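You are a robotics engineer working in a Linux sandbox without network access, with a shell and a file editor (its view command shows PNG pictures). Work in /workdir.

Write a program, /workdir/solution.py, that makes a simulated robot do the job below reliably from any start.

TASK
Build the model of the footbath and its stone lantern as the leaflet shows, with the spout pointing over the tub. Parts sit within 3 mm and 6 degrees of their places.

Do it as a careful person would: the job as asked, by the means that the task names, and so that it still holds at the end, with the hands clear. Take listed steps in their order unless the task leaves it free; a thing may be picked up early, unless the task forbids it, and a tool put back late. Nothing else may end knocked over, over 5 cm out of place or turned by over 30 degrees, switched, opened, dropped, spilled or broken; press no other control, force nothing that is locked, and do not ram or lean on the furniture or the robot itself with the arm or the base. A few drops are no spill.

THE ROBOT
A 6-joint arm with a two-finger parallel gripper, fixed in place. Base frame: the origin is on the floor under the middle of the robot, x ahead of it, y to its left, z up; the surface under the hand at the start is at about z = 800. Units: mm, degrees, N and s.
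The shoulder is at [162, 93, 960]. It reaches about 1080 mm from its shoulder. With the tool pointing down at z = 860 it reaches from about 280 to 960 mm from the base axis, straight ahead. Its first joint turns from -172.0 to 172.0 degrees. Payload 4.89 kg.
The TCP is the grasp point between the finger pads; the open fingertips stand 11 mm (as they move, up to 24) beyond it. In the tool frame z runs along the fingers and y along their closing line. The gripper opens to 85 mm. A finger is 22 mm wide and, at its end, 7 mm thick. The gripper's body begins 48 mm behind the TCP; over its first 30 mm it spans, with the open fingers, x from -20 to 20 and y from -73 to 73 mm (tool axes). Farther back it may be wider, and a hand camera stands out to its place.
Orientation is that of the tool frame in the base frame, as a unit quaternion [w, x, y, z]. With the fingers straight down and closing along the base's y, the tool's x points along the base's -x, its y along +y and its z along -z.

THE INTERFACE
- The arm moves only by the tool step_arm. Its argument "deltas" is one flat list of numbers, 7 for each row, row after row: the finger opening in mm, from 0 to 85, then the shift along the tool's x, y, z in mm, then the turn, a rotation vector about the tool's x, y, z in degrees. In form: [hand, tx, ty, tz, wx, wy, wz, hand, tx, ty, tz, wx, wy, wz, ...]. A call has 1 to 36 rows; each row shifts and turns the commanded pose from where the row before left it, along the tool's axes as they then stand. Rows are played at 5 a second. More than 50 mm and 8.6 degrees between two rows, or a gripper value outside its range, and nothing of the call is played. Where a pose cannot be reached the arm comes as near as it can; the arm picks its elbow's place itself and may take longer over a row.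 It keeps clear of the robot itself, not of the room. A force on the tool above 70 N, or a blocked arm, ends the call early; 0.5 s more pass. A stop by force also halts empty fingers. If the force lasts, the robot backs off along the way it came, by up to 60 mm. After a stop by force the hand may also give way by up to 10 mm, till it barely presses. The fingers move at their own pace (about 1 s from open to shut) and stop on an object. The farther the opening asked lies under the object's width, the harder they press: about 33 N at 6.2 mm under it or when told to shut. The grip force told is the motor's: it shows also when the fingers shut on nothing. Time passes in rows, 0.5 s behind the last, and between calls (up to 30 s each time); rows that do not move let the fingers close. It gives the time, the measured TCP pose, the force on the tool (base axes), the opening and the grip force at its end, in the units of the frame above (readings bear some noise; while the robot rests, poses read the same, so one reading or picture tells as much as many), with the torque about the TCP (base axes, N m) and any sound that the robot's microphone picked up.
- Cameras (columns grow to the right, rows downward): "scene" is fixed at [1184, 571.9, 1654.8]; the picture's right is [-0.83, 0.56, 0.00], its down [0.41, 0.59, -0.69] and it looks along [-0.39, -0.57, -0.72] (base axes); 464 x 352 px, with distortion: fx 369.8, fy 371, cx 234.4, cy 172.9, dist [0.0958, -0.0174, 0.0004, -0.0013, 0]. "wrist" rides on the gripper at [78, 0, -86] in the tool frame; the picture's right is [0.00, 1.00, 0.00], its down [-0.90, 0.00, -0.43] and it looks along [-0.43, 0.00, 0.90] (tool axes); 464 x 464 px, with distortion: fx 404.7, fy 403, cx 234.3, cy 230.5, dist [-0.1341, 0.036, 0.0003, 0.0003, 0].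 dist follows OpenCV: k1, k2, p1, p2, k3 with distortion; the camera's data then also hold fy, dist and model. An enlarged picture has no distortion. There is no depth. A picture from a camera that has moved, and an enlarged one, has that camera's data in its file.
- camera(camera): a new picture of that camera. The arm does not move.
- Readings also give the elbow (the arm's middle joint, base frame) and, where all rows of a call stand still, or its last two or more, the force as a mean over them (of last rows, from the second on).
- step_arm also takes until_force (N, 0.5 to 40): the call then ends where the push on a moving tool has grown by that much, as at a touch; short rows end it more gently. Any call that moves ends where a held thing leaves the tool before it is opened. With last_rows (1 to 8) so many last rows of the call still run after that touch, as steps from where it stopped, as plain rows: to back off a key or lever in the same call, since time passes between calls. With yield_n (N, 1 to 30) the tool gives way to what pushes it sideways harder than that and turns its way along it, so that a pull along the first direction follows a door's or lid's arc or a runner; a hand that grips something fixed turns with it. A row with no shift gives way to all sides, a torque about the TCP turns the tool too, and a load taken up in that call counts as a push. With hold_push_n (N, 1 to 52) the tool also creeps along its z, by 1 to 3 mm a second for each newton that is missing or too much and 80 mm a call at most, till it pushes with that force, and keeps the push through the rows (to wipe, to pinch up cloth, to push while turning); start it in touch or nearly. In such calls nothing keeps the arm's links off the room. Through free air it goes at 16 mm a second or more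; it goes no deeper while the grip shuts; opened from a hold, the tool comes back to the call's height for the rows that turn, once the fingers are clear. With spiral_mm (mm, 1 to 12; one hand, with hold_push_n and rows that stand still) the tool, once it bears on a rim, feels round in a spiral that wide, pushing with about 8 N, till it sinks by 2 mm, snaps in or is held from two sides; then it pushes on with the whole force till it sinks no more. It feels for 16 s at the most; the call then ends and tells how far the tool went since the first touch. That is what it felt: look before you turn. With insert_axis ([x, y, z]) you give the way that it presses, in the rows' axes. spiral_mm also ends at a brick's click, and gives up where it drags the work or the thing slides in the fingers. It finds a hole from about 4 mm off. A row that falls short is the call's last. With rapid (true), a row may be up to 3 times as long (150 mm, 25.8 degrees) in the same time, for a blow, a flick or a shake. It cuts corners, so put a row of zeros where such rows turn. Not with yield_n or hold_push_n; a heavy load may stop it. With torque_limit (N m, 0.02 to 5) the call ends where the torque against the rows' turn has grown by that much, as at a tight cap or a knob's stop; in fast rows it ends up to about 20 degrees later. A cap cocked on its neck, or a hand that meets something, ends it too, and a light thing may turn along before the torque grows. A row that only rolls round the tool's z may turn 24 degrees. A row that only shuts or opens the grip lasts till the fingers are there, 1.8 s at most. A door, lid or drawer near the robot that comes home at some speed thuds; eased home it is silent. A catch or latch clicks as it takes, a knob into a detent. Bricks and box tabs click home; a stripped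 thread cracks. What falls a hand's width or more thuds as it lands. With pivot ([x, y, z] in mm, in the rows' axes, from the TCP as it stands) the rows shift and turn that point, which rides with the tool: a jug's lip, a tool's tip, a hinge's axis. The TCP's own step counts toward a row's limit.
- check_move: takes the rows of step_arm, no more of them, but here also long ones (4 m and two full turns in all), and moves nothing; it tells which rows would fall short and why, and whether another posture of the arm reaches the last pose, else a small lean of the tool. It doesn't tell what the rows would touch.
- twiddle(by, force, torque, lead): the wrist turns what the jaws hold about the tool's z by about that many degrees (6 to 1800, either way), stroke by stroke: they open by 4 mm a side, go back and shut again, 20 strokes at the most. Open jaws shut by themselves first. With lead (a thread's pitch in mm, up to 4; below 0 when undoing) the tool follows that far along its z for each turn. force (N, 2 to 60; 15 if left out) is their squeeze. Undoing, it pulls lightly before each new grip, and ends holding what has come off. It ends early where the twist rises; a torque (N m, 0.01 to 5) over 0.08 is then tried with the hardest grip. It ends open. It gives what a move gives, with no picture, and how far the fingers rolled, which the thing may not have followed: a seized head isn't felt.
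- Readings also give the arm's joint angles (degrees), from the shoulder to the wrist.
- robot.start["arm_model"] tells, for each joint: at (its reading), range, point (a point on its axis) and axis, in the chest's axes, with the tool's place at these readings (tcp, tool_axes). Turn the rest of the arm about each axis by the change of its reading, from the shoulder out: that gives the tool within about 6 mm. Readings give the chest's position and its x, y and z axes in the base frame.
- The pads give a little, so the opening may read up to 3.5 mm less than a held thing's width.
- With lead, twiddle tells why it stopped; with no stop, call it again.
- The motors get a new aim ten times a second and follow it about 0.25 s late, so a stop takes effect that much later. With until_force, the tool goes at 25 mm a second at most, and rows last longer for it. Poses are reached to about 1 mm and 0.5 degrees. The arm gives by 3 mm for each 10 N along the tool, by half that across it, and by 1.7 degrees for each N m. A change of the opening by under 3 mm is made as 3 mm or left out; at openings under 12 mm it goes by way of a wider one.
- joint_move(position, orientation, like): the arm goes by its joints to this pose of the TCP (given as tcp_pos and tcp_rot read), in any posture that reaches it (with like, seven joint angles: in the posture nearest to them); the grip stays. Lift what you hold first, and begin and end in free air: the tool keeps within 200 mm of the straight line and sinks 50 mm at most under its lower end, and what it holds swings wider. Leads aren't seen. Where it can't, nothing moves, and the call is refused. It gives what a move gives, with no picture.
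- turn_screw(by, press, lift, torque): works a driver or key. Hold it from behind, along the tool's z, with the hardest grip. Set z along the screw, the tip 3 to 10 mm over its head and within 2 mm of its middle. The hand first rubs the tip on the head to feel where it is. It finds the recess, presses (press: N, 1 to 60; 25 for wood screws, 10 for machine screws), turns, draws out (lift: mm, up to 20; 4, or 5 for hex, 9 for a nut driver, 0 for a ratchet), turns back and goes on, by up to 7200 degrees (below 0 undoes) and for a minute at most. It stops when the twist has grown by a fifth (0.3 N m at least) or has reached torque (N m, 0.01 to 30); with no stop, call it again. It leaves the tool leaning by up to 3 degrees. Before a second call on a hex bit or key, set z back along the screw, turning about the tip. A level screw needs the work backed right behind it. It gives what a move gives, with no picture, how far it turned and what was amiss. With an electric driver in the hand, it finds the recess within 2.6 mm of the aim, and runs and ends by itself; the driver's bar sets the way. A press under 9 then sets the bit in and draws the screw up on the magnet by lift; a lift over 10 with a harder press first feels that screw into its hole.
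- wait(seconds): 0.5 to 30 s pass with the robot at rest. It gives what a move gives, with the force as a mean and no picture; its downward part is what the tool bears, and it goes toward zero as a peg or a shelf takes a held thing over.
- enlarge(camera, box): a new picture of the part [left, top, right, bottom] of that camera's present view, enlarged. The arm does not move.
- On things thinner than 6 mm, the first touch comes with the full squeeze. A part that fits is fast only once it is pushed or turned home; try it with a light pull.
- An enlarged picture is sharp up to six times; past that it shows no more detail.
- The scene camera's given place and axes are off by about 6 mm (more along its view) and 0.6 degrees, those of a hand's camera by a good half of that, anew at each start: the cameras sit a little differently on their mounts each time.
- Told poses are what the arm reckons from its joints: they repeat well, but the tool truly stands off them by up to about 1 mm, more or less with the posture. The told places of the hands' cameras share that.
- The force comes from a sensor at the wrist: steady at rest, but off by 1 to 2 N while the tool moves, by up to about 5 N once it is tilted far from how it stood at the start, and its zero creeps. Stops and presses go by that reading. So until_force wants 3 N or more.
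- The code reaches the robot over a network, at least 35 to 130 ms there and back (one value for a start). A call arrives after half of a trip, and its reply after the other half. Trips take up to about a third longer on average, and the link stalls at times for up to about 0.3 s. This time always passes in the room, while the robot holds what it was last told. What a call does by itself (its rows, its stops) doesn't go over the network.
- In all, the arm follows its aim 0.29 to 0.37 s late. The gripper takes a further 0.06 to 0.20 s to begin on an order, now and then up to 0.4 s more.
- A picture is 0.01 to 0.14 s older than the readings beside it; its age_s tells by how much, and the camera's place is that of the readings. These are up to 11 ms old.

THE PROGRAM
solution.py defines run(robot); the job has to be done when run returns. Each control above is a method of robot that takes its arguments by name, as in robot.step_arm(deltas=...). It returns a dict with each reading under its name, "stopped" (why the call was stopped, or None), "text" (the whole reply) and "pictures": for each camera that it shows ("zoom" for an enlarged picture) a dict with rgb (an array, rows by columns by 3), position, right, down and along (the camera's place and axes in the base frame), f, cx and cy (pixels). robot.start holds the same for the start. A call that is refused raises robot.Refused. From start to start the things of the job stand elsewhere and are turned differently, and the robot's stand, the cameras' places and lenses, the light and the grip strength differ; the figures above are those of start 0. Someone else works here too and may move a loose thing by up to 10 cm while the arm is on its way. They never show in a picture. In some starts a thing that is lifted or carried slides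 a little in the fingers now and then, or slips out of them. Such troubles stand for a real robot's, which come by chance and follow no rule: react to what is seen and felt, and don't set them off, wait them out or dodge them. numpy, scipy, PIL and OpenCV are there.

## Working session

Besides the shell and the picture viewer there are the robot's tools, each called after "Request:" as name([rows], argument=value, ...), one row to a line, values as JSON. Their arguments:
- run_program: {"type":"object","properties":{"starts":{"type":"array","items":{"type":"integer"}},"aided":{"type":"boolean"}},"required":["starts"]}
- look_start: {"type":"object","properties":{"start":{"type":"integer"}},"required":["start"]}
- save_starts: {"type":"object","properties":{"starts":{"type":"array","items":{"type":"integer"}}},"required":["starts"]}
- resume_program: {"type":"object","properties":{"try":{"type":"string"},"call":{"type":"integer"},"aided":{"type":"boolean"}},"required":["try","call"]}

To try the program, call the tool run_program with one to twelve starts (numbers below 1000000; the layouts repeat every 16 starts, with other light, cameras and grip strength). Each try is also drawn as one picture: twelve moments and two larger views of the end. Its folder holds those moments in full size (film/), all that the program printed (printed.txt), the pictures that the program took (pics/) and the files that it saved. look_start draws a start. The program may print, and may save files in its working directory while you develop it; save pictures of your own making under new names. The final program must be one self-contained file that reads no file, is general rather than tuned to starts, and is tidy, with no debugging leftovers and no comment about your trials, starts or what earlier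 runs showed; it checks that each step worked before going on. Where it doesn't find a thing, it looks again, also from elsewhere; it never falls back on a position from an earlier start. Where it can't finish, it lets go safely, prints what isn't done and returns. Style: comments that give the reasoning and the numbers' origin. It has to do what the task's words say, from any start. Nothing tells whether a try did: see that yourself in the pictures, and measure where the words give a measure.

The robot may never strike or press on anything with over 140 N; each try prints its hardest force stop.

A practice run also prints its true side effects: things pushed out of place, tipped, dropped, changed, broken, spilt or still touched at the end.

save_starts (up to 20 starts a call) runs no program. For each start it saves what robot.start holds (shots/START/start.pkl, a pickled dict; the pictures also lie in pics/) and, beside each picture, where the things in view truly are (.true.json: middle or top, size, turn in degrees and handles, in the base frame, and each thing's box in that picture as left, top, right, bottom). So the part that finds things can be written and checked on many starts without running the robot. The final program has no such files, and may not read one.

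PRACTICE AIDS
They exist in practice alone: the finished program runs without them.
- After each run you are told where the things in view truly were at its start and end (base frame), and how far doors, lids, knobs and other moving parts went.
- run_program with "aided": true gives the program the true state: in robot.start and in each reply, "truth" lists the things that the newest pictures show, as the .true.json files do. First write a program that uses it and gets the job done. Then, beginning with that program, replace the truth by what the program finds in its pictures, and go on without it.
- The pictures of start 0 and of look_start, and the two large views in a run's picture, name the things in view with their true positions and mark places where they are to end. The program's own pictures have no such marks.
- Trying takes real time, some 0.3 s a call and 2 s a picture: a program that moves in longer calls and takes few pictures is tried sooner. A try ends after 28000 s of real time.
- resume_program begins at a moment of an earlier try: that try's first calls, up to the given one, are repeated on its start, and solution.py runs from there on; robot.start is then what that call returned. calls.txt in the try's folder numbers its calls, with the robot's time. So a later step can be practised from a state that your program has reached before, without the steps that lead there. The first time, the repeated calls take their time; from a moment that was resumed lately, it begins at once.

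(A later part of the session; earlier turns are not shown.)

```bash
cd /workdir && cat src/d_view.py src/e_fit.py
```

```text
# --------------------------------------------------------------- pictures

def camera_pose(picture):
    pose = shift(*picture["position"])
    left, _, right = np.linalg.svd(np.stack([picture[k] for k in ("right", "down", "along")], 1))
    pose[:3, :3] = left @ right
    return pose


def finger_solids(opening):
    return [block("hand", (low[2], *(high - low)[:2]), (high[2], *(high - low)[:2]), y=side * (low[1] + high[1]) / 2)
            for low, high in hand_boxes(opening)[:4] for side in (-1, 1)]


class Sight:
    """What the wrist camera sees, or would see, with the tool at some pose."""

    def __init__(self, tool, pose, f, centre, size, fingers):
        self.tool, self.pose, self.f, self.fingers = tool, pose, f, fingers
        self.centre, self.size = np.array(centre), np.array(size)

    @property
    def eye(self):
        return self.pose[:3, 3]

    def project(self, points):
        local = (points - self.eye) @ self.pose[:3, :3]
        return local[..., :2] / np.maximum(local[..., 2:], 5.0) * self.f + self.centre

    def ground(self, pixels, z):
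        """Where the pixels' lines of sight meet the level z."""
        flat = (np.asarray(pixels, float) - self.centre) / self.f
        rays = flat @ self.pose[:3, :2].T + self.pose[:3, 2]
        return self.eye + rays * ((z - self.eye[2]) / np.minimum(rays[..., 2:], -0.05))

    def scale(self, point):
        """Pixels to the mm at that point."""
        return self.f / np.maximum((point - self.eye) @ self.pose[:3, 2], 5.0)

    def within(self, pixels, border=3):
        return ((pixels >= border) & (pixels < self.size - 1 - border)).all(-1)

    def hidden(self, points, others):
        """Which points lie behind the fingers or other bodies."""
        hidden = np.zeros(len(points), bool)
        if not len(points):
            return hidden
        middle = points.mean(0)
        width, sight = np.linalg.norm(points - middle, axis=1).max(), unit(self.eye - middle)
        groups = [(body.shape.solids, body.pose, -0.5) for body in others
                  if norm(np.cross(body.middle - middle, sight)) < width + body.shape.radius]
        for solids, pose, grow in groups + [(self.fingers, self.tool, 0.4)]:
            local, eye = carry(inverse(pose), points), carry(inverse(pose), self.eye)
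            for solid in solids:
                hidden |= solid.hides(local, eye, grow)
        return hidden

    def shows(self, points, others, border=3):
        return self.within(self.project(points), border) & ~self.hidden(points, others)

    def outline(self, body, others=()):
        """Points on the body's visible edges, the edges' directions, and which of them
        are sure to show (outlines and marks, unlike creases within one colour)."""
        points, along, n1, n2, bevel, smooth = body.shape.edge_points
        eye = carry(inverse(body.pose), self.eye)
        sight = unit(eye - points)
        front, back = np.sort([(sight * n).sum(1) for n in (n1, n2)], 0)[::-1]
        rim = back < 0
        # A rounded edge shows where the line of sight grazes it.
        graze = unit(np.cross(along, sight))
        graze *= np.sign((graze * (n1 + n2)).sum(1, keepdims=True))
        fold = (n1 * n2).sum(1, keepdims=True)
        seen = points + bevel[:, None] * (np.where(rim[:, None], graze, unit(n1 + n2)) - (n1 + n2) / (1 + fold))
        seen = carry(body.pose, seen)
        keep = np.flatnonzero((front > 0.05) & (rim | ~smooth & (back > 0.1)) & self.within(self.project(seen)))
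        for solid in body.shape.solids:
            keep = keep[~solid.hides(points[keep], eye, -0.05)]
        keep = keep[~self.hidden(seen[keep], others)]
        return seen[keep], along[keep] @ body.pose[:3, :3].T, (rim | (fold[:, 0] > 0.999))[keep]

    def cover(self, bodies, fingers=False):
        """The mask of the pixels that these bodies take up."""
        mask = np.zeros(self.size[::-1], np.uint8)
        groups = [(body.shape.solids, body.pose) for body in bodies]
        for solids, pose in groups + [(self.fingers, self.tool)] * fingers:
            for solid in solids:
                pixels = self.project(carry(pose, solid.corners)).round().astype(np.int32)
                cv2.fillConvexPoly(mask, cv2.convexHull(pixels), 1)
        return mask > 0

    def painted(self, body):
        """The mask of the pixels where the body shows one of the PAINTS."""
        mask = np.zeros(self.size[::-1], np.uint8)
        eye = carry(inverse(body.pose), self.eye)
        for solid in sorted(body.shape.solids, key=lambda solid: -norm(solid.corners.mean(0) - eye)):
            for paint, corners, normal in [(solid.paint, *face) for face in solid.faces] + solid.marks:
                if normal @ (eye - corners[0]) > 0:
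                    pixels = self.project(carry(body.pose, corners)).round().astype(np.int32)
                    cv2.fillConvexPoly(mask, pixels, int(paint in PAINTS))
        return mask > 0

    def sample(self, image, points):
        u, v = np.moveaxis(np.clip(self.project(points).round().astype(int), 0, self.size - 1), -1, 0)
        return image[v, u]


class View(Sight):
    """A picture of the wrist camera, without distortion. `mount` is the camera's told
    pose on the tool, `correction` how it truly sits there."""

    def __init__(self, picture, mount, correction, opening, tint):
        self.told, self.rgb, self.tint = camera_pose(picture), picture["rgb"], tint
        centre = np.array([picture["cx"], picture["cy"]]) - 0.5     # told from the pixels' corners
        super().__init__(self.told @ inverse(mount), self.told @ correction, float(picture["f"]),
                         centre, self.rgb.shape[1::-1], finger_solids(opening))
        if "dist" in picture:
            lens, ideal = (np.array([[self.f, 0, centre[0]], [0, fy, centre[1]], [0, 0, 1]])
                           for fy in (picture["fy"], self.f))
            maps = cv2.initUndistortRectifyMap(lens, np.array(picture["dist"], float), None, ideal,
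                                               self.rgb.shape[1::-1], cv2.CV_32FC1)
            self.rgb = cv2.remap(self.rgb, *maps, cv2.INTER_CUBIC, borderMode=cv2.BORDER_REPLICATE)
        self.smooth = cv2.GaussianBlur(self.rgb.astype(np.float32), (0, 0), 0.9)
        self._paints = {}

    @cached_property
    def tones(self):
        logs = np.log(self.smooth + 6)      # 6 grey levels keep the grain out of dark places
        return np.dstack([logs[..., 0] - logs[..., 1], logs[..., 2] - logs[..., 1], logs.mean(2)])

    @cached_property
    def table_tone(self):
        """The middle of the tones that lie near the table's known tint."""
        tones, tone = self.tones[::4, ::4].reshape(-1, 3), np.array([*self.tint, 4.9])
        for reach in (0.12, 0.08):
            near = (np.linalg.norm(tones[:, :2] - tone[:2], axis=1) < reach) & (tones[:, 2] > 4.0)
            if near.mean() > 0.02:
                tone = np.median(tones[near], 0)
        return tone.astype(np.float32)

    def paint(self, names):
        """How well each pixel fits one of these paints, from 0 to 1."""
        names = frozenset(names).intersection(PAINTS)
        if names not in self._paints:
            tones, best = self.tones - self.table_tone, np.zeros(self.size[::-1], np.float32)
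            for low, high in np.float32([PAINTS[name] for name in names]):
                beyond = np.maximum(np.maximum(low - tones, tones - high), 0) / np.float32([0.05, 0.06, 0.18])
                best = np.maximum(best, np.exp(-np.einsum("ijk,ijk->ij", beyond, beyond)))
            self._paints[names] = best
        return self._paints[names]

    def edges_across(self, points, along, reach):
        """Looks for edges up to `reach` mm to either side of each point. Returns the
        directions looked in, and the offsets (mm) and strengths (0 to 1) of the three best."""
        pixels = self.project(points)
        tangent = unit(self.project(points + 0.1 * along) - pixels)
        normal = tangent[:, ::-1] * (1, -1)
        across = unit(np.cross(along, self.eye - points))
        gain = ((self.project(points + 0.1 * across) - pixels) * normal).sum(1) / 0.1
        half = int(max(2.0, reach * np.median(np.abs(gain)))) + 2
        steps = np.arange(-half, half + 0.1, 0.5)
        grid = pixels[:, None] + steps[:, None] * normal[:, None]
        profile = np.mean([cv2.remap(self.smooth, (grid + k * tangent[:, None]).astype(np.float32), None,
                                     cv2.INTER_CUBIC, borderMode=cv2.BORDER_REPLICATE) for k in (-2, 0, 2)], 0)
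        slope = np.linalg.norm(profile[:, 2:] - profile[:, :-2], axis=2)
        before, here, after = slope[:, :-2], slope[:, 1:-1], slope[:, 2:]
        # Grain gives slopes of about 1 grey level a pixel, soft shadows 2 % of the brightness.
        faint = 1.5 + 0.03 * profile[:, 2:-2].mean(2)
        strength = ((here >= before) & (here > after)) * here ** 2 / (here ** 2 + faint ** 2)
        offsets = steps[2:-2] + 0.25 * (before - after) / np.minimum(before - 2 * here + after, -1e-6)
        best = np.argsort(-strength, 1)[:, :3]
        return (across, np.take_along_axis(offsets, best, 1) / gain[:, None],
                np.take_along_axis(strength, best, 1))

    @cached_property
    def edge_distances(self):
        """For each of 8 edge directions, how many pixels away the nearest such edge is."""
        level = 1.5 + 0.03 * self.smooth.mean(2, keepdims=True)
        dx, dy = (cv2.Sobel(self.smooth, cv2.CV_32F, k, 1 - k) * (12.5 / level) for k in (1, 0))
        edges = cv2.Canny(dx.astype(np.int16), dy.astype(np.int16), 45, 90, L2gradient=True) > 0
        twice = np.arctan2(-2 * (dx * dy).sum(2), (dy * dy - dx * dx).sum(2))
        return np.array([
            cv2.distanceTransform((~(edges & (np.cos(twice - k * np.pi / 4) > 0.72))).astype(np.uint8),
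                                  cv2.DIST_L2, 3) for k in range(8)]).clip(0, 99)


class Eyes:
    """Takes the wrist camera's pictures."""

    def __init__(self, robot, arm):
        self.robot, self.arm = robot, arm
        self.lens = robot.start["pictures"]["wrist"]
        self.mount = inverse(arm.tool) @ camera_pose(self.lens)
        self.correction = np.eye(4)
        self.tint = np.zeros(2)     # the table's log(red / green) and log(blue / green)

    def _view(self, picture):
        return View(picture, self.mount, self.correction, self.arm.opening, self.tint)

    def sight(self, tool, opening):
        return Sight(tool, tool @ self.mount @ self.correction, self.lens["f"], (self.lens["cx"], self.lens["cy"]),
                     self.lens["rgb"].shape[1::-1], finger_solids(opening))

    def wide(self):
        return self._view(self.robot.camera(camera="wrist")["pictures"]["wrist"])

    def close(self, points, margin):
        """A picture enlarged round these points, with about so many mm to spare."""
        sight = self.sight(self.arm.tool, self.arm.opening)
        flat = np.clip((sight.project(points) - sight.centre) / sight.f, -0.7, 0.7)
        pixels = flat * (1 + self.lens["dist"][0] * (flat ** 2).sum(1, keepdims=True)) * sight.f + sight.centre
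        low, high = np.clip([pixels.min(0), pixels.max(0)], 0, sight.size)
        side = max((high - low).max() + 2 * margin * np.median(sight.scale(points)), sight.size[0] / 6)
        if side > 0.85 * sight.size[0]:
            return self.wide()
        corner = np.clip((low + high - side) / 2, 0, sight.size - side)
        box = [int(n) for n in (*corner, *(corner.astype(int) + side))]
        return self._view(self.robot.enlarge(camera="wrist", box=box)["pictures"]["zoom"])


# ------------------------------------------------- fitting shapes to pictures

def frame_at(point, axes=None):
    frame = np.eye(4) if axes is None else axes.copy()
    frame[:3, 3] = point
    return frame


def solve_edges(rows, offsets, strengths, worth, reach, sigma, gone):
    """The step that best brings each point onto one of the edges found beside it.
    sigma is how far each unknown is expected to stray, gone how far it already has."""
    step = np.zeros(rows.shape[1])
    for width in reach * np.array([0.8, 0.6, 0.45, 0.35, 0.35]):
        weights = strengths ** 2 / (1 + ((offsets - (rows @ step)[:, None]) / width) ** 2) ** 2
        pick = np.arange(len(rows)), weights.argmax(1)
        weighted = rows.T * (weights[pick] * worth)
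        step = np.linalg.solve(weighted @ rows + np.diag(sigma ** -2.0), weighted @ offsets[pick] - gone / sigma ** 2)
    return step


def motion_rows(points, across, frame):
    """How far the points move across their edges for each mm and degree of the frame."""
    lever = np.cross(points - frame[:3, 3], across) * np.pi / 180
    return np.hstack([across @ frame[:3, :3], lever @ frame[:3, :3]])


def refine(bodies, view, others, frame, sigma, reaches=(2.0, 1.2, 0.7)):
    """The common move that lays the bodies' edges on those in the picture.
    sigma gives the expected error along and about the frame's axes."""
    move, gone, sigma = np.eye(4), np.zeros(6), np.array(sigma, float)
    for reach in reaches:
        moved = [Body(body.shape, move @ body.pose) for body in bodies]
        outlines = [view.outline(body, without(moved, body) + others) for body in moved]
        points, along, sure = map(np.concatenate, zip(*outlines))
        if len(points) < 8:
            break
        across, offsets, strengths = view.edges_across(points, along, reach)
        # Neighbouring points err alike, so all count as about 30 measurements of 0.1 mm and 0.3 pixels.
        scale = view.scale(points)
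        worth = np.where(sure, 1.0, 0.5) * min(0.5, 30 / len(points)) / (0.1 ** 2 + (0.3 / scale) ** 2)
        rows = motion_rows(points, across, move @ frame)
        step = solve_edges(rows, offsets, strengths, worth, max(reach, 1.5 / scale.mean()), sigma, gone)
        move, gone = move @ frame @ nudge(step) @ inverse(frame), gone + step
    return move


def edge_shares(points, along, view):
    """Each point's share in the outline's two main directions, so that
    a beam's ends count for as much as its long sides."""
    tangent = unit(view.project(points + along) - view.project(points))
    shares = (tangent @ np.linalg.eigh(tangent.T @ tangent)[1]) ** 2 + 0.003
    return shares / shares.sum(0)


def support(body, view, others):
    """How much of the body's sure edges the picture shows where they should be, from 0 to 1."""
    points, along, sure = view.outline(body, others)
    if sure.sum() < 8:
        return 0.0
    _, offsets, strengths = view.edges_across(points[sure], along[sure], 1.0)
    slack = np.hypot(0.5, 0.9 / view.scale(body.middle))
    found = (np.minimum(1, 1.5 * strengths) * np.exp(-(offsets / slack) ** 4)).max(1)
    return float(np.sort(found @ edge_shares(points[sure], along[sure], view)) @ (0.7, 0.3))


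def match(body, moves, view, others, slack):
    """For each small move of the body, how near to edges (within about slack mm) it brings its outline."""
    points, along, sure = view.outline(body, others)
    every = sure.sum() // 130 + 1
    points, along = points[sure][::every], along[sure][::every]
    if len(points) < 8:
        return np.zeros(len(moves))
    shares = edge_shares(points, along, view).mean(1)
    turns = moves[:, :3, :3].transpose(0, 2, 1)
    points = points @ turns + moves[:, None, :3, 3]
    pixels = view.project(points)
    tangent = view.project(points + along @ turns) - pixels
    direction = np.round(np.arctan2(tangent[..., 1], tangent[..., 0]) * 8 / np.pi).astype(int) % 8
    u, v = np.moveaxis(np.clip(pixels.round().astype(int), 0, view.size - 1), -1, 0)
    distance = view.edge_distances[direction, v, u] / max(1.5, slack * view.scale(body.middle))
    return (view.within(pixels) / (1 + distance ** 2)) @ shares


def grid_of_moves(frame, *ranges):
    """All moves made of these shifts along and turns about the frame's axes."""
    steps = np.stack(np.meshgrid(*ranges), -1).reshape(-1, 6)
    moves = np.tile(np.eye(4), (len(steps), 1, 1))
    moves[:, :3, 3] = steps[:, :3]
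    moves[:, :3, :3] = Rotation.from_rotvec(steps[:, 3:], degrees=True).as_matrix()
    return frame @ moves @ inverse(frame)


def span(reach, step):
    return np.arange(-round(reach / step), round(reach / step) + 1) * float(step)


def contrast(body, moves, view, others, paint, slack):
    """For each small move of the body, how much more of the paint lies slack mm
    inside the border of its painted faces than as far outside. Bare wood goes by its edges."""
    points, along, _ = view.outline(body, others)
    across = unit(np.cross(along, view.eye - points))
    mask, step = view.painted(body).astype(int), across * 2 / view.scale(body.middle)
    side = view.sample(mask, points + step) - view.sample(mask, points - step)
    keep = np.flatnonzero(side)
    keep = keep[::len(keep) // 70 + 1]
    if len(keep) < 8:
        return match(body, moves, view, others, 0.75 * slack)
    inward = across[keep] * side[keep, None] * slack
    inside, outside = (
        view.sample(paint, (points[keep] + way) @ moves[:, :3, :3].transpose(0, 2, 1) + moves[:, None, :3, 3])
        for way in (inward, -inward))
    return (inside - outside).mean(1)


def likeness(body, view, others):
    """How well the picture shows the body, from 0 to 1: by its edges, by its paint
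    where it should be, and by the lack of that paint around it."""
    free = ~view.cover(others, fingers=True)
    inside = ndimage.binary_erosion(view.painted(body), iterations=2) & free
    around = cv2.distanceTransform((~view.cover([body])).astype(np.uint8), cv2.DIST_L2, 3) / view.scale(body.middle)
    around = (around > 1.5) & (around < 5) & free
    edges = support(body, view, others)
    if inside.sum() < 30 or around.sum() < 30:
        return edges * 0.8
    paint = view.paint(body.shape.paints)
    return edges * float(np.clip(0.15 + paint[inside].mean() - 1.5 * paint[around].mean(), 0, 1))


def track(body, view, others, reach, yaw):
    """Looks for a resting body within so many mm and degrees. Returns (likeness, body)."""
    shape, step = body.shape, max(0.5, reach / 6)
    moves = grid_of_moves(frame_at(carry(body.pose, shape.paint_middle)), span(reach, step), span(reach, step),
                          0, 0, 0, span(yaw, min(3, 80 / shape.radius)))
    body = Body(shape, moves[match(body, moves, view, others, step).argmax()] @ body.pose)
    body.pose = refine([body], view, others, frame_at(body.middle), (3, 3, 0.1, 0.05, 0.05, 4)) @ body.pose
    return likeness(body, view, others), body


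def track_in_hand(part, view, others, frame):
    """Measures a held part, which may have slid along the pads or turned between them;
    `frame` is the tool's, set where they touch. Returns (score, part)."""
    def fit(move, play, handicap):
        moved = Body(part.shape, move @ part.pose)
        moved.pose = refine([moved], view, others, frame, (0.2 + play, 0.15, play, 0.1, play, 0.3), (1.0, 0.6)) @ moved.pose
        return support(moved, view, others) - handicap, moved

    fits = [fit(np.eye(4), 0.08, 0.0)]
    if fits[0][0] < 0.9:
        # One picture tells depth poorly, so a slide must explain it the better the longer it is.
        for reach, swing in ((5, 3), (12, 24)):
            moves = grid_of_moves(frame, span(reach, reach / 10), 0, span(reach, reach / 10), 0, span(swing, swing ** 0.25), 0)
            far = lengths(part.corners @ (moves[:, :3, :3] - np.eye(3)).transpose(0, 2, 1) + moves[:, None, :3, 3]).max(1)
            handicaps = 0.04 + 0.025 * np.sqrt(far)
            scores = match(part, moves, view, others, reach / 10) - handicaps
            fits += [fit(moves[k], reach / 10, handicaps[k]) for k in np.argsort(-scores)[:40:8]]
    return likeliest(fits)


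def likeliest(fits):
    return max(fits, key=lambda fit: fit[0], default=(0.0, None))


def search(shape, rest, spot, reach, view, others):
    """Looks for the shape, resting so but turned any way, with its paint within
    `reach` of the line of sight to the spot. Returns (likeness, body)."""
    step = max(1.5, reach / (8 if shape.paints & PAINTS.keys() else 20), shape.paint_length / 50)
    yaw = min(15.0, np.degrees(3.5 * step / shape.paint_length))
    paint = np.where(view.cover(others, fingers=True), np.float32(0.3), view.paint(shape.paints))
    paint = cv2.GaussianBlur(paint, (0, 0), 0.5 * step * view.scale(spot))
    middle = carry(rest, shape.paint_middle)
    centre = view.ground(view.project(spot), middle[2])
    moves = grid_of_moves(frame_at(centre), span(reach, step), span(reach, step), 0, 0, 0, 0)
    found = []
    for way in np.arange(0, 360 / shape.turns if abs(rest[2, 2]) > 0.99 else 360, yaw):
        body = Body(shape, shift(*centre) @ turn(z=way) @ shift(*-middle) @ rest)
        scores = contrast(body, moves, view, [], paint, step)
        found.append((scores.max(), Body(shape, moves[scores.argmax()] @ body.pose)))
    found.sort(key=lambda fit: -fit[0])
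    return likeliest(track(body, view, others, 1.5 * step, yaw) for score, body in found[:4]
                     if score > max(0.2, 0.8 * found[0][0]))


def solve_mount(views, base, others):
    """The base's pose and the correction of the camera's that best explain the pictures."""
    # What is known beforehand: the base lies flat on the table, the camera is off by about 3 mm and 0.4 degrees.
    rows = [np.diag(1 / np.array([8, 8, 0.5, 0.03, 0.03, 2, 3, 3, 4, 0.4, 0.4, 0.4]))]
    offsets = [rows[0][2] * (TABLE - base.pose[2, 3])]
    clear = Counter()
    for view in views:
        view.fingers = view.fingers[2:]     # the pads must not count as hidden by themselves
        # A picture counts as 12 readings: of 0.5 mm on the base, which shares the arm's error, and 0.3 on the pads.
        for body, reach, error in ((base, 10, 0.5), (Body(PADS, view.tool), 8, 0.3)):
            frame = frame_at(body.middle, view.pose)
            moves = grid_of_moves(frame, span(reach, 1.2), span(reach, 1.2), span(10, 2), 0, 0, 0)
            seen = Body(body.shape, moves[match(body, moves, view, others, 1.0).argmax()] @ body.pose)
            seen.pose = refine([seen], view, others, frame, (3, 3, 4, 1, 1, 1)) @ seen.pose
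            if support(seen, view, others) > 0.55:
                points, along, _ = view.outline(seen, others)
                across = unit(np.cross(along, view.eye - points)) * np.sqrt(12 / len(points)) / error
                rows.append(np.hstack([motion_rows(points, across, base.pose) * (body is base),
                                       -motion_rows(points, across, view.pose)]))
                offsets.append(((points - carry(body.pose @ inverse(seen.pose), points)) * across).sum(1))
                clear[body.shape.name] += 1
    if clear["base"] < 3:
        raise Trouble("too few clear pictures of the base to set the camera right")
    step = np.linalg.lstsq(np.vstack(rows), np.concatenate(offsets), rcond=None)[0]
    return base.pose @ nudge(step[:6]), nudge(step[6:])


def blobs(view, paints, known):
    """The sharp-edged patches of these paints that no known body accounts for. Each is
    given by its border, taken as 12 mm over the table, and its area in mm2."""
    taken = cv2.distanceTransform((~view.cover(known, fingers=True)).astype(np.uint8), cv2.DIST_L2, 3) < 5
    mask = ((view.paint(paints) > 0.5) & ~taken).astype(np.uint8)
    mask = ndimage.binary_fill_holes(cv2.morphologyEx(mask, cv2.MORPH_CLOSE, np.ones((5, 5)))).astype(np.uint8)
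    mask = cv2.morphologyEx(mask, cv2.MORPH_OPEN, np.ones((5, 5)))
    for contour in cv2.findContours(mask, cv2.RETR_EXTERNAL, cv2.CHAIN_APPROX_NONE)[0]:
        u, v = contour[:, 0].T
        points = view.ground(contour[:, 0], TABLE + 12)
        area = cv2.contourArea(points[:, :2].astype(np.float32))
        if area > 100 and (view.edge_distances[:, v, u].min(0) < 3).mean() > 0.35:     # glare has no edges
            yield points, area


def extent(points):
    """The middle and the (width, length) of the smallest rectangle round the points, seen from above."""
    middle, sides, _ = cv2.minAreaRect(points[:, :2].astype(np.float32))
    return np.array([*middle, points[0, 2]]), np.sort(sides)
```

```bash
cd /workdir && cat src/f_grip.py src/g_shop.py src/h_build.py
```

```text
# -------------------------------------------------------- choosing a grip

AIR = 4.0       # between each open pad and the part
SQUEEZE = 8.0       # asked under the part's width: the full grip comes at 6.2 mm
APPROACH = 50.0     # the hand comes and goes along its fingers for so far


class Grip:
    """The tool's pose in the part's frame, the width between the pads, and the
    middle of what they touch (tool frame)."""

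    def __init__(self, pose, width, contact, cost):
        self.pose, self.width, self.contact, self.cost = pose, width, contact, cost
        self.opening = width + 2 * AIR


@lru_cache(maxsize=None)
def grips(shape):
    """All grips on the shape's flats, in groups that share the tool's direction. A grip costs
    the more the less of the pads it uses and the farther it is from the centre of mass."""
    groups = []
    for axis, low, high in shape.flats:
        across, low, high = np.eye(3)[axis], np.array(low, float), np.array(high, float)
        centre, width = (low + high) / 2, high[axis] - low[axis]
        ranges = [np.arange(a + 0.5, b) if k != axis else centre[k] for k, (a, b) in enumerate(zip(low, high))]
        face = np.stack(np.meshgrid(*ranges), -1).reshape(-1, 3) - centre       # a point for each mm2
        for tilt in np.arange(0, 360, 7.5):
            along = carry(turn(*across * tilt), Y if axis == 2 else -Z)
            way = shift(*centre)
            way[:3, :3] = np.stack([np.cross(across, along), across, along], 1)
            points, group = face @ way[:3, :3], []
            for side in (0, -7, 7, -16, 16, -30, 30):
                strip = points[np.abs(points[:, 0] - side) < 11]
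                for depth in (4, 5, 6, 7.5, 9, 11, 13, 16, 20, 25) if len(strip) else ():
                    tip = strip[:, 2].min() - 0.5 + depth
                    touched, place = strip[strip[:, 2] < tip], np.array([side, 0, tip - fingertip(width)])
                    if len(touched) >= 60 and tip < strip[:, 2].max() + 2:
                        lever = carry(way, touched.mean(0)) - shape.balance
                        cost = 150 / len(touched) + 0.04 * norm(lever[:2]) + 0.02 * abs(side) + 0.01 * depth
                        group.append(Grip(way @ shift(*place), width, touched.mean(0) - place, cost))
            if group:
                groups += [group, [Grip(grip.pose @ turn(z=180), width, grip.contact * (-1, 1, 1), grip.cost)
                                   for grip in group]]
    return groups


class Site:
    """A part at some pose, and how well the hand gets at it there."""

    def __init__(self, body, room):
        self.body, self.room = body, room
        self.near = room.skin[lengths(room.skin - body.middle) < 240]
        self.own = carry(body.pose, body.shape.skin)
        self._costs = {}

    def lean_cost(self, grip):
        lean = angle(self.body.pose[:3, :3] @ grip.pose[:3, 2], -Z)
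        return 0.015 * lean + (lean / 45) ** 2 if lean < 70 else np.inf

    def cost(self, grip):
        """0 with 5 mm or more to spare all round, infinite with under 1.2 mm or out of reach."""
        if grip not in self._costs:
            gap = self._gap(self.body.pose @ grip.pose, grip)
            self._costs[grip] = 2 / gap - 0.4 if gap >= 1.2 else np.inf
        return self._costs[grip]

    def _gap(self, tool, grip):
        gap = min(5.0, hand_height(tool, grip.width - 2))
        # Open, the hand moves along its fingers; shut, it moves straight up or down with the part.
        passes = [(tool @ shift(z=-back), grip.opening) for back in (0, 15, 30, APPROACH)]
        passes += [(shift(z=up) @ tool, grip.width) for up in (0, 15, 30, APPROACH)]
        if gap < 1.2 or not all(self.room.reaches(pose) for pose, _ in (passes[0], passes[3], passes[7])):
            return 0.0
        if min(hand_gap(carry(inverse(pose), self.own), opening) for pose, opening in passes[:3]) < 1.5:
            return 0.0
        near = self.near[self.near[:, 2] > TABLE + hand_height(tool, grip.width) - 5]
        for pose, opening in passes:
            gap = min(gap, hand_gap(carry(inverse(pose), near), opening))
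            if gap < 1.2:
                break
        return gap


def choose_grip(source, goals, penalty):
    """The best (grip, goal) that takes the part at the source and sets it
    at one of the goals, or None. penalty(grip, goal) adds to a direction's cost."""
    options = []
    for group in grips(source.body.shape):
        for goal in goals:
            cost = source.lean_cost(group[0]) + goal.lean_cost(group[0])
            if cost < np.inf:
                cost += penalty(group[len(group) // 10], goal)
                options += [(cost + grip.cost, grip, goal) for grip in group]
    least, best = np.inf, None
    for cost, grip, goal in sorted(options, key=lambda option: option[0]):
        if cost >= least:
            break
        cost += source.cost(grip)
        if cost < least and cost + goal.cost(grip) < least:
            least, best = cost + goal.cost(grip), (grip, goal)
    return best


# ------------------------------------------------------ finding the things

SURE = 0.62     # right fits have a likeness of 0.7 to 1, wrong ones under 0.6


class Shop:
    """What is known of the room, and the looking that keeps it true."""

    def __init__(self, robot):
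        self.arm = Arm(robot)
        self.eyes = Eyes(robot, self.arm)
        scene = robot.start["pictures"]["scene"]
        position, along = np.array(scene["position"]), np.array(scene["along"])
        self.centre = position + along * (TABLE - position[2]) / along[2]       # where to look first
        self.last_seen = self.centre        # where the part was that last went missing
        self.bodies = []        # all that stands in the room
        self.held = None        # the part in the hand, with its pose in the tool's frame
        self.base = self.leaflet = self.rack = None

    def missing(self):
        """The kinds of the parts whose places are not known."""
        known = Counter(body.shape for body in self.bodies + [self.held] if body)
        return list((Counter(KIT) - known).elements())

    def forget(self, body):
        self.bodies.remove(body)
        self.last_seen = body.middle

    def go(self, tool):
        self.follow(self.route(tool))

    def route(self, tool):
        load = carry(self.held.pose, self.held.shape.rough) if self.held else None
        return Room(self.bodies).route(self.arm.tool, tool, max(self.arm.opening, self.arm.asked), load)

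    def follow(self, route):
        if route is None:
            raise Trouble("there is no clear way")
        stopped = self.arm.play(route, still=3)
        self.check_hold()
        if stopped:
            raise Trouble(f"the arm was stopped on its way ({stopped})")

    def check_hold(self):
        # With nothing between them the fingers get to the opening asked, 8 mm under the part's width.
        if self.held and self.arm.opening < self.arm.asked + 2:
            raise Dropped("it left the fingers")

    def face(self, point, distance, cost=None):
        """Brings the camera to look at the point from that far; by default from as high
        above and with as little turning as it can. Returns whether it found a way."""
        arm, room = self.arm, Room(self.bodies)
        # Till they are found, the hand stays above the leaflet (264 mm high) and the racked posts (102).
        lowest = 290 if not self.leaflet else 130 if not self.rack else 30
        # Pitched by 8 degrees, the camera has the point midway between the fingers and the picture's top.
        behind = DOWN @ shift(z=-distance) @ turn(x=-8) @ inverse(self.eyes.mount)
        options = []
        for lean, bearing, roll in itertools.product((6, 18, 30, 42), range(0, 360, 45), range(0, 360, 20)):
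            tool = shift(*point) @ turn(z=bearing) @ turn(y=lean) @ turn(z=roll - bearing) @ behind
            found = posture(tool)
            if found and hand_height(tool, 85) > lowest:
                effort = 0.12 * abs(found[0] - arm.roll) + 0.3 * angle(tool[:3, 2], -Z)
                options.append((cost(lean, found[0]) if cost else lean + effort, tool))
        tools = (tool for _, tool in sorted(options, key=lambda option: option[0])
                 if room.free(tool, 85, None, 22) and self.eyes.sight(tool, 85).shows(point[None], self.bodies)[0])
        for tool in itertools.islice(tools, 3):
            route = self.route(tool)
            if route:
                self.follow(route)
                if arm.asked < 85:
                    arm.fingers(85)
                return True
        return False

    def sweep(self, centre, done, fallen=False):
        """Looks over the table, from the centre outward, till `done`. If that was not
        enough it looks once more, from nearer and from other places."""
        for distance in (430, 320):
            cells = np.stack(np.meshgrid(span(640, 40), span(640, 40), 10), -1).reshape(-1, 3) + self.centre
            radius = lengths((cells - SHOULDER)[:, :2])
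            cells = cells[(radius > 300) & (radius < 1080) & (lengths(cells - self.centre) < 660)]
            for body in filter(None, (self.base, self.leaflet)):
                cells = cells[~body.overhangs(cells)]
            aims, last = cells, centre
            while len(aims) and len(cells) and not done():
                # A picture takes in about 0.4 of its distance round its aim.
                gain = (cdist(aims, cells) < 0.4 * distance) @ np.exp(-lengths(cells - centre) / 250)
                if gain.max() < 0.4:
                    break
                last = aims[(gain / (1 + lengths(aims - last) / 1500)).argmax()]
                aims = aims[lengths(aims - last) > 90]
                if self.face(last, distance):
                    view = self.eyes.wide()
                    self.notice(view, fallen)
                    steep = lengths((cells - view.eye)[:, :2]) < 0.75 * distance
                    cells = cells[~(steep & view.shows(cells, self.bodies, 60))]
        return done()

    def notice(self, view, fallen=False):
        """Adds what the picture shows of the things not found yet."""
        if not self.base:
            return self._notice_base(view)
        if not self.rack:
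            self._notice_rack(view)
        fingers = ndimage.binary_dilation(view.cover([], fingers=True), iterations=10)
        for paints in ({"red"}, {"brown"}, {"water"}, {"green"}, {"slate", "stone", "yellow"}, {"white"}):
            for points, _ in blobs(view, paints, self.bodies):
                spot, size = extent(points)
                whole = view.within(view.project(points)).all() and not view.sample(fingers, points).any()
                if not whole or not 280 < norm((spot - SHOULDER)[:2]) < 1150:
                    continue
                guesses = []
                for shape in dict.fromkeys(self.missing()):
                    if shape.paints & paints and (fallen or shape not in (POST, GABLE)):
                        for rest in shape.rests[:None if fallen else 1]:
                            corners = carry(rest, shape.painted)
                            plan = extent(corners)[1]
                            # Seen from aside, a thing looks longer by up to its height.
                            if (0.6 * plan < size).all() and (size < 1.3 * plan + np.ptp(corners[:, 2]) + 60).all():
                                guesses.append((shape, rest, spot, 6 + np.abs(size - plan).max() / 2))
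                if guesses:
                    close = self.eyes.close(points, 22)
                    score, body = likeliest(search(*guess, close, self.bodies) for guess in guesses)
                    if score > SURE and not self._overlaps(body) and self._explains(body, points, view):
                        self.bodies.append(body)

    @staticmethod
    def _explains(body, points, view):
        """Whether the body takes up most of the patch, not just one end of a longer part."""
        return view.sample(ndimage.binary_dilation(view.cover([body]), iterations=5), points).mean() > 0.4

    def _overlaps(self, body):
        points = carry(body.pose, body.shape.rough)
        return any((other.shape.outside(carry(inverse(other.pose), points)) < 1).mean() > 0.3 for other in self.bodies)

    def _notice_base(self, view):
        # Till the base shows where the table is, the warmer part of the picture stands in for it.
        tones = view.tones[view.tones[..., 2] > np.percentile(view.tones[..., 2], 30)]
        order = np.argsort(tones[:, 0] - tones[:, 1])
        view.tint = np.median(tones[order[len(order) * 7 // 10:len(order) * 9 // 10], :2], 0)
        score, base = likeliest(search(BASE, BASE.rests[0], points.mean(0), 8, view, [])
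                                for points, area in blobs(view, {"green"}, []) if 1200 < area < 3000)   # the moss
        if score > SURE:
            plate = view.cover([base])
            around = ndimage.binary_dilation(plate, iterations=40) & ~view.cover([base], fingers=True)
            self.eyes.tint = np.median(view.tones[around][:, :2], 0)
            self.base, self.centre = base, base.middle * (1, 1, 0) + TABLE * Z
            self.bodies.append(base)

    def _notice_rack(self, view):
        for points, _ in blobs(view, {"brown"}, self.bodies):
            spot, size = extent(points)
            gables = [patch for patch, _ in blobs(view, {"white"}, self.bodies) if norm(patch.mean(0) - spot) < 90]
            if gables and size[0] > 25 and view.within(view.project(spot), 60):
                score, rack = search(FULL_RACK, shift(z=TABLE), spot, 70, view, self.bodies)
                if score > 0.55 * SURE:      # bare wood on a wooden table shows fewer of its edges
                    self.rack = Body(RACK, rack.pose)
                    self.bodies += [self.rack] + [Body(shape, rack.pose @ pose) for shape, pose in RACKED]
                    return

    def find_leaflet(self):
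        """The leaflet stands along the base's long side: finds its white board from over both ends."""
        views = [self.eyes.wide() for x in (-150, 190) if self.face(carry(self.base.pose, (x, 60, 0)), 470)]
        leaflet, score = Body(LEAFLET, self.base.pose @ shift(22, 160)), 0
        for reach, step, yaws in ((120, 8, span(15, 3)), (10, 2, span(3, 0.5))):
            moves = grid_of_moves(leaflet.pose, span(reach, step), span(reach, step), 0, 0, 0, yaws)
            scores = np.zeros(len(moves))
            for view in views:
                white = view.paint({"white"}) * ~view.cover([self.base], fingers=True)
                scores += contrast(leaflet, moves, view, [], cv2.GaussianBlur(white, (0, 0), step / 2), step)
            leaflet.pose, score = moves[scores.argmax()] @ leaflet.pose, scores.max()
        if score < 0.6:
            raise Trouble("the leaflet's stand was not found, so the arm could not keep clear of it")
        self.leaflet = leaflet
        self.bodies.append(leaflet)

    def calibrate(self):
        """Finds how the camera truly sits on the hand: only then are the pads seen where they
        are, and the base in the same place from far and near with the hand rolled any way."""
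        side = -1 if self.arm.roll > 0 else 1
        views = [self.eyes.wide() for roll, distance in ((-135, 400), (-135, 250), (-45, 250), (45, 400), (45, 250), (135, 250))
                 if self.face(self.base.middle + 10 * Z, distance, lambda lean, at: abs(lean - 25) + abs(at - side * roll))]
        self.base.pose, self.eyes.correction = solve_mount(views, self.base, [self.leaflet])

    def survey(self):
        self.follow(between(self.arm.tool, shift(z=max(0, TABLE + 330 - self.arm.tool[2, 3])) @ self.arm.tool))
        if not self.sweep(self.centre, lambda: self.base):
            raise Trouble("the base was not found")
        self.find_leaflet()
        self.calibrate()
        self.sweep(self.centre, lambda: not self.missing())


# --------------------------------------------------------- handling things

class Handler(Shop):
    """Picks things up, sets them down, and moves aside what is in the way."""

    def __init__(self, robot):
        super().__init__(robot)
        self.grip = None

    def plan(self, body, poses, others=None):
        """A grip that takes the body and sets it at one of these poses: (grip, pose) or None."""
        others = without(others or self.bodies, body)
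        room = Room(others)

        def penalty(grip, goal):
            postures = [posture(pose @ grip.pose) for pose in (body.pose, goal.body.pose)]
            rolls = [self.arm.roll] + [found[0] if found else 0 for found in postures]
            # The camera has to see the joint, and the less the hand rolls the better.
            sight = Sight(np.eye(4), shift(z=20) @ goal.body.pose @ grip.pose @ self.eyes.mount, 1, (0, 0), (0, 0), [])
            blind = sight.hidden(carry(goal.body.pose, goal.body.shape.middle)[None] + 15 * Z, others)[0]
            return 3 * blind + 0.002 * np.abs(np.diff(rolls)).sum()

        found = choose_grip(Site(body, room), [Site(Body(body.shape, pose), room) for pose in poses], penalty)
        return found and (found[0], found[1].body.pose)

    def look_again(self, body, reach):
        """Measures a loose part anew from where the hand is. Returns whether it is still there."""
        others = without(self.bodies, body)
        score, seen = track(body, self.eyes.close(body.corners, 12), others, reach, 1.3 * reach)
        if score > SURE:
            body.pose = seen.pose
        return score > SURE

    def take(self, body, poses):
        """Picks the body up so that it can be set at one of the poses, and returns that pose."""
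        arm = self.arm
        for attempt in range(4):
            found = self.plan(body, poses)
            if not found:
                raise Trouble("no grip on it is clear")
            self.grip, goal = found
            tool = body.pose @ self.grip.pose
            off = inverse(arm.tool) @ tool @ shift(z=-APPROACH)
            if attempt and norm(off[:3, 3]) < 20 and norm(rotvec(off)) < 12:
                break
            arm.asked = self.grip.opening
            self.go(tool @ shift(z=-APPROACH))
            if not self.look_again(body, 7):
                self.forget(body)
                raise Trouble("it is no longer where it was")
        self.reach_round(tool)
        if not self.look_again(body, 2):
            self.withdraw()
            self.forget(body)
            raise Trouble("it was moved as the hand came")
        self.squeeze()
        # The pads centre and square the part; along them it stays where it was.
        off = inverse(arm.tool) @ body.pose @ self.grip.pose
        self.held = Body(body.shape, shift(off[0, 3], 0, off[2, 3]) @ turn(y=rotvec(off)[1]) @ inverse(self.grip.pose))
        self.forget(body)
        self.follow(between(arm.tool, shift(z=APPROACH) @ arm.tool, 10))
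        return goal

    def reach_round(self, tool):
        """Brings the open fingers round a thing, along their length."""
        self.go(tool @ shift(z=-APPROACH))
        if self.arm.line(tool, stride=10, until_force=5):
            self.arm.line(tool @ shift(z=-APPROACH))
            raise Trouble("the fingers met something on their way down")

    def squeeze(self):
        self.arm.fingers(self.grip.width - SQUEEZE)
        if not -3.5 < self.arm.opening - self.grip.width < 2:
            self.withdraw()
            raise Trouble("the fingers did not close on its sides")

    def withdraw(self):
        if self.arm.asked < self.grip.opening:
            self.arm.fingers(self.grip.opening)
        self.arm.line(self.arm.tool @ shift(z=-APPROACH), stride=15)

    def let_go(self):
        body = Body(self.held.shape, self.arm.tool @ self.held.pose)
        self.held = None
        self.bodies.append(body)
        self.withdraw()
        return body

    def lower(self, tool, force):
        """Goes straight down till the held part bears with that force. Returns how far above the tool pose it got."""
        arm = self.arm
        arm.line(shift(z=tool[2, 3] - arm.tool[2, 3] - 3 - 0.3 * force) @ arm.tool, 1.5, 1, until_force=force)
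        self.check_hold()
        return arm.tool[2, 3] - tool[2, 3]

    def look_in_hand(self, view):
        part = Body(self.held.shape, view.tool @ self.held.pose)
        part = track_in_hand(part, view, self.bodies, view.tool @ shift(*self.grip.contact))[1]
        self.held.pose = inverse(view.tool) @ part.pose
        return part


# --------------------------------------------------------------- building

# Where to try a joint, nearest first: each takes an error of about 1 mm. The camera
# judges least well along the tool's x.
PROBES = sorted(((1.5 * (i + j / 2), 1.3 * j, 0) for i in range(-4, 5) for j in range(-2, 3)),
                key=lambda at: np.hypot(at[0], 1.6 * at[1]))[:19]


class Builder(Handler):
    """Sets the parts into the model."""

    def model(self):
        return [self.base] + [body for body in self.bodies if body.seat is not None]

    def insert(self, seat, depth):
        """Sets the held part into its seat on the base. It is home when it bears at the seat's height."""
        arm, model = self.arm, self.model()
        self.go(shift(z=APPROACH) @ self.base.pose @ seat @ inverse(self.held.pose))
        view = self.eyes.wide()
        move = refine(model, view, [self.look_in_hand(view)], frame_at(self.base.middle), (1, 1, 0.2, 0.02, 0.02, 0.3))
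        for body in model:
            body.pose = move @ body.pose
        goal = self.base.pose @ seat
        for probe in PROBES:
            self.follow(between(arm.tool, shift(z=depth + 4) @ goal @ inverse(self.held.pose), 12))
            corners = carry(goal, self.held.shape.corners)
            view = self.eyes.close(np.vstack([corners, corners + (depth + 4) * Z]), 15)
            move = refine(model, view, [self.look_in_hand(view)], frame_at(goal[:3, 3]), (0.7, 0.7, 0.2, 0.02, 0.02, 0.2))
            goal = move @ self.base.pose @ seat
            tool = goal @ inverse(self.held.pose)
            tool = shift(*carry(turn(z=heading(tool[:3, 0])), probe)) @ tool
            arm.settle(shift(z=depth + 3) @ tool)
            proud = self.lower(tool, 4)
            if 1.2 < proud < depth - 1.5:
                proud = self.lower(tool, 14)
            if proud < 1.8:
                return goal, proud
            arm.line(shift(z=depth + 4 - proud) @ arm.tool, 8, 0)
        raise Trouble("it did not go into its joint")

    def build_step(self, shape, seat, depth):
        if shape in self.missing():
            self.sweep(self.last_seen, lambda: shape not in self.missing())
        body = min((body for body in self.bodies if body.shape is shape and body.seat is None),
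                   key=lambda body: norm(body.middle - self.base.middle))
        seat = inverse(self.base.pose) @ self.take(body, [self.base.pose @ seat @ like for like in shape.likes])
        goal, proud = self.insert(seat, depth)
        body = self.let_go()
        body.seat, body.pose = seat, self.base.pose @ seat
        return body, proud
```

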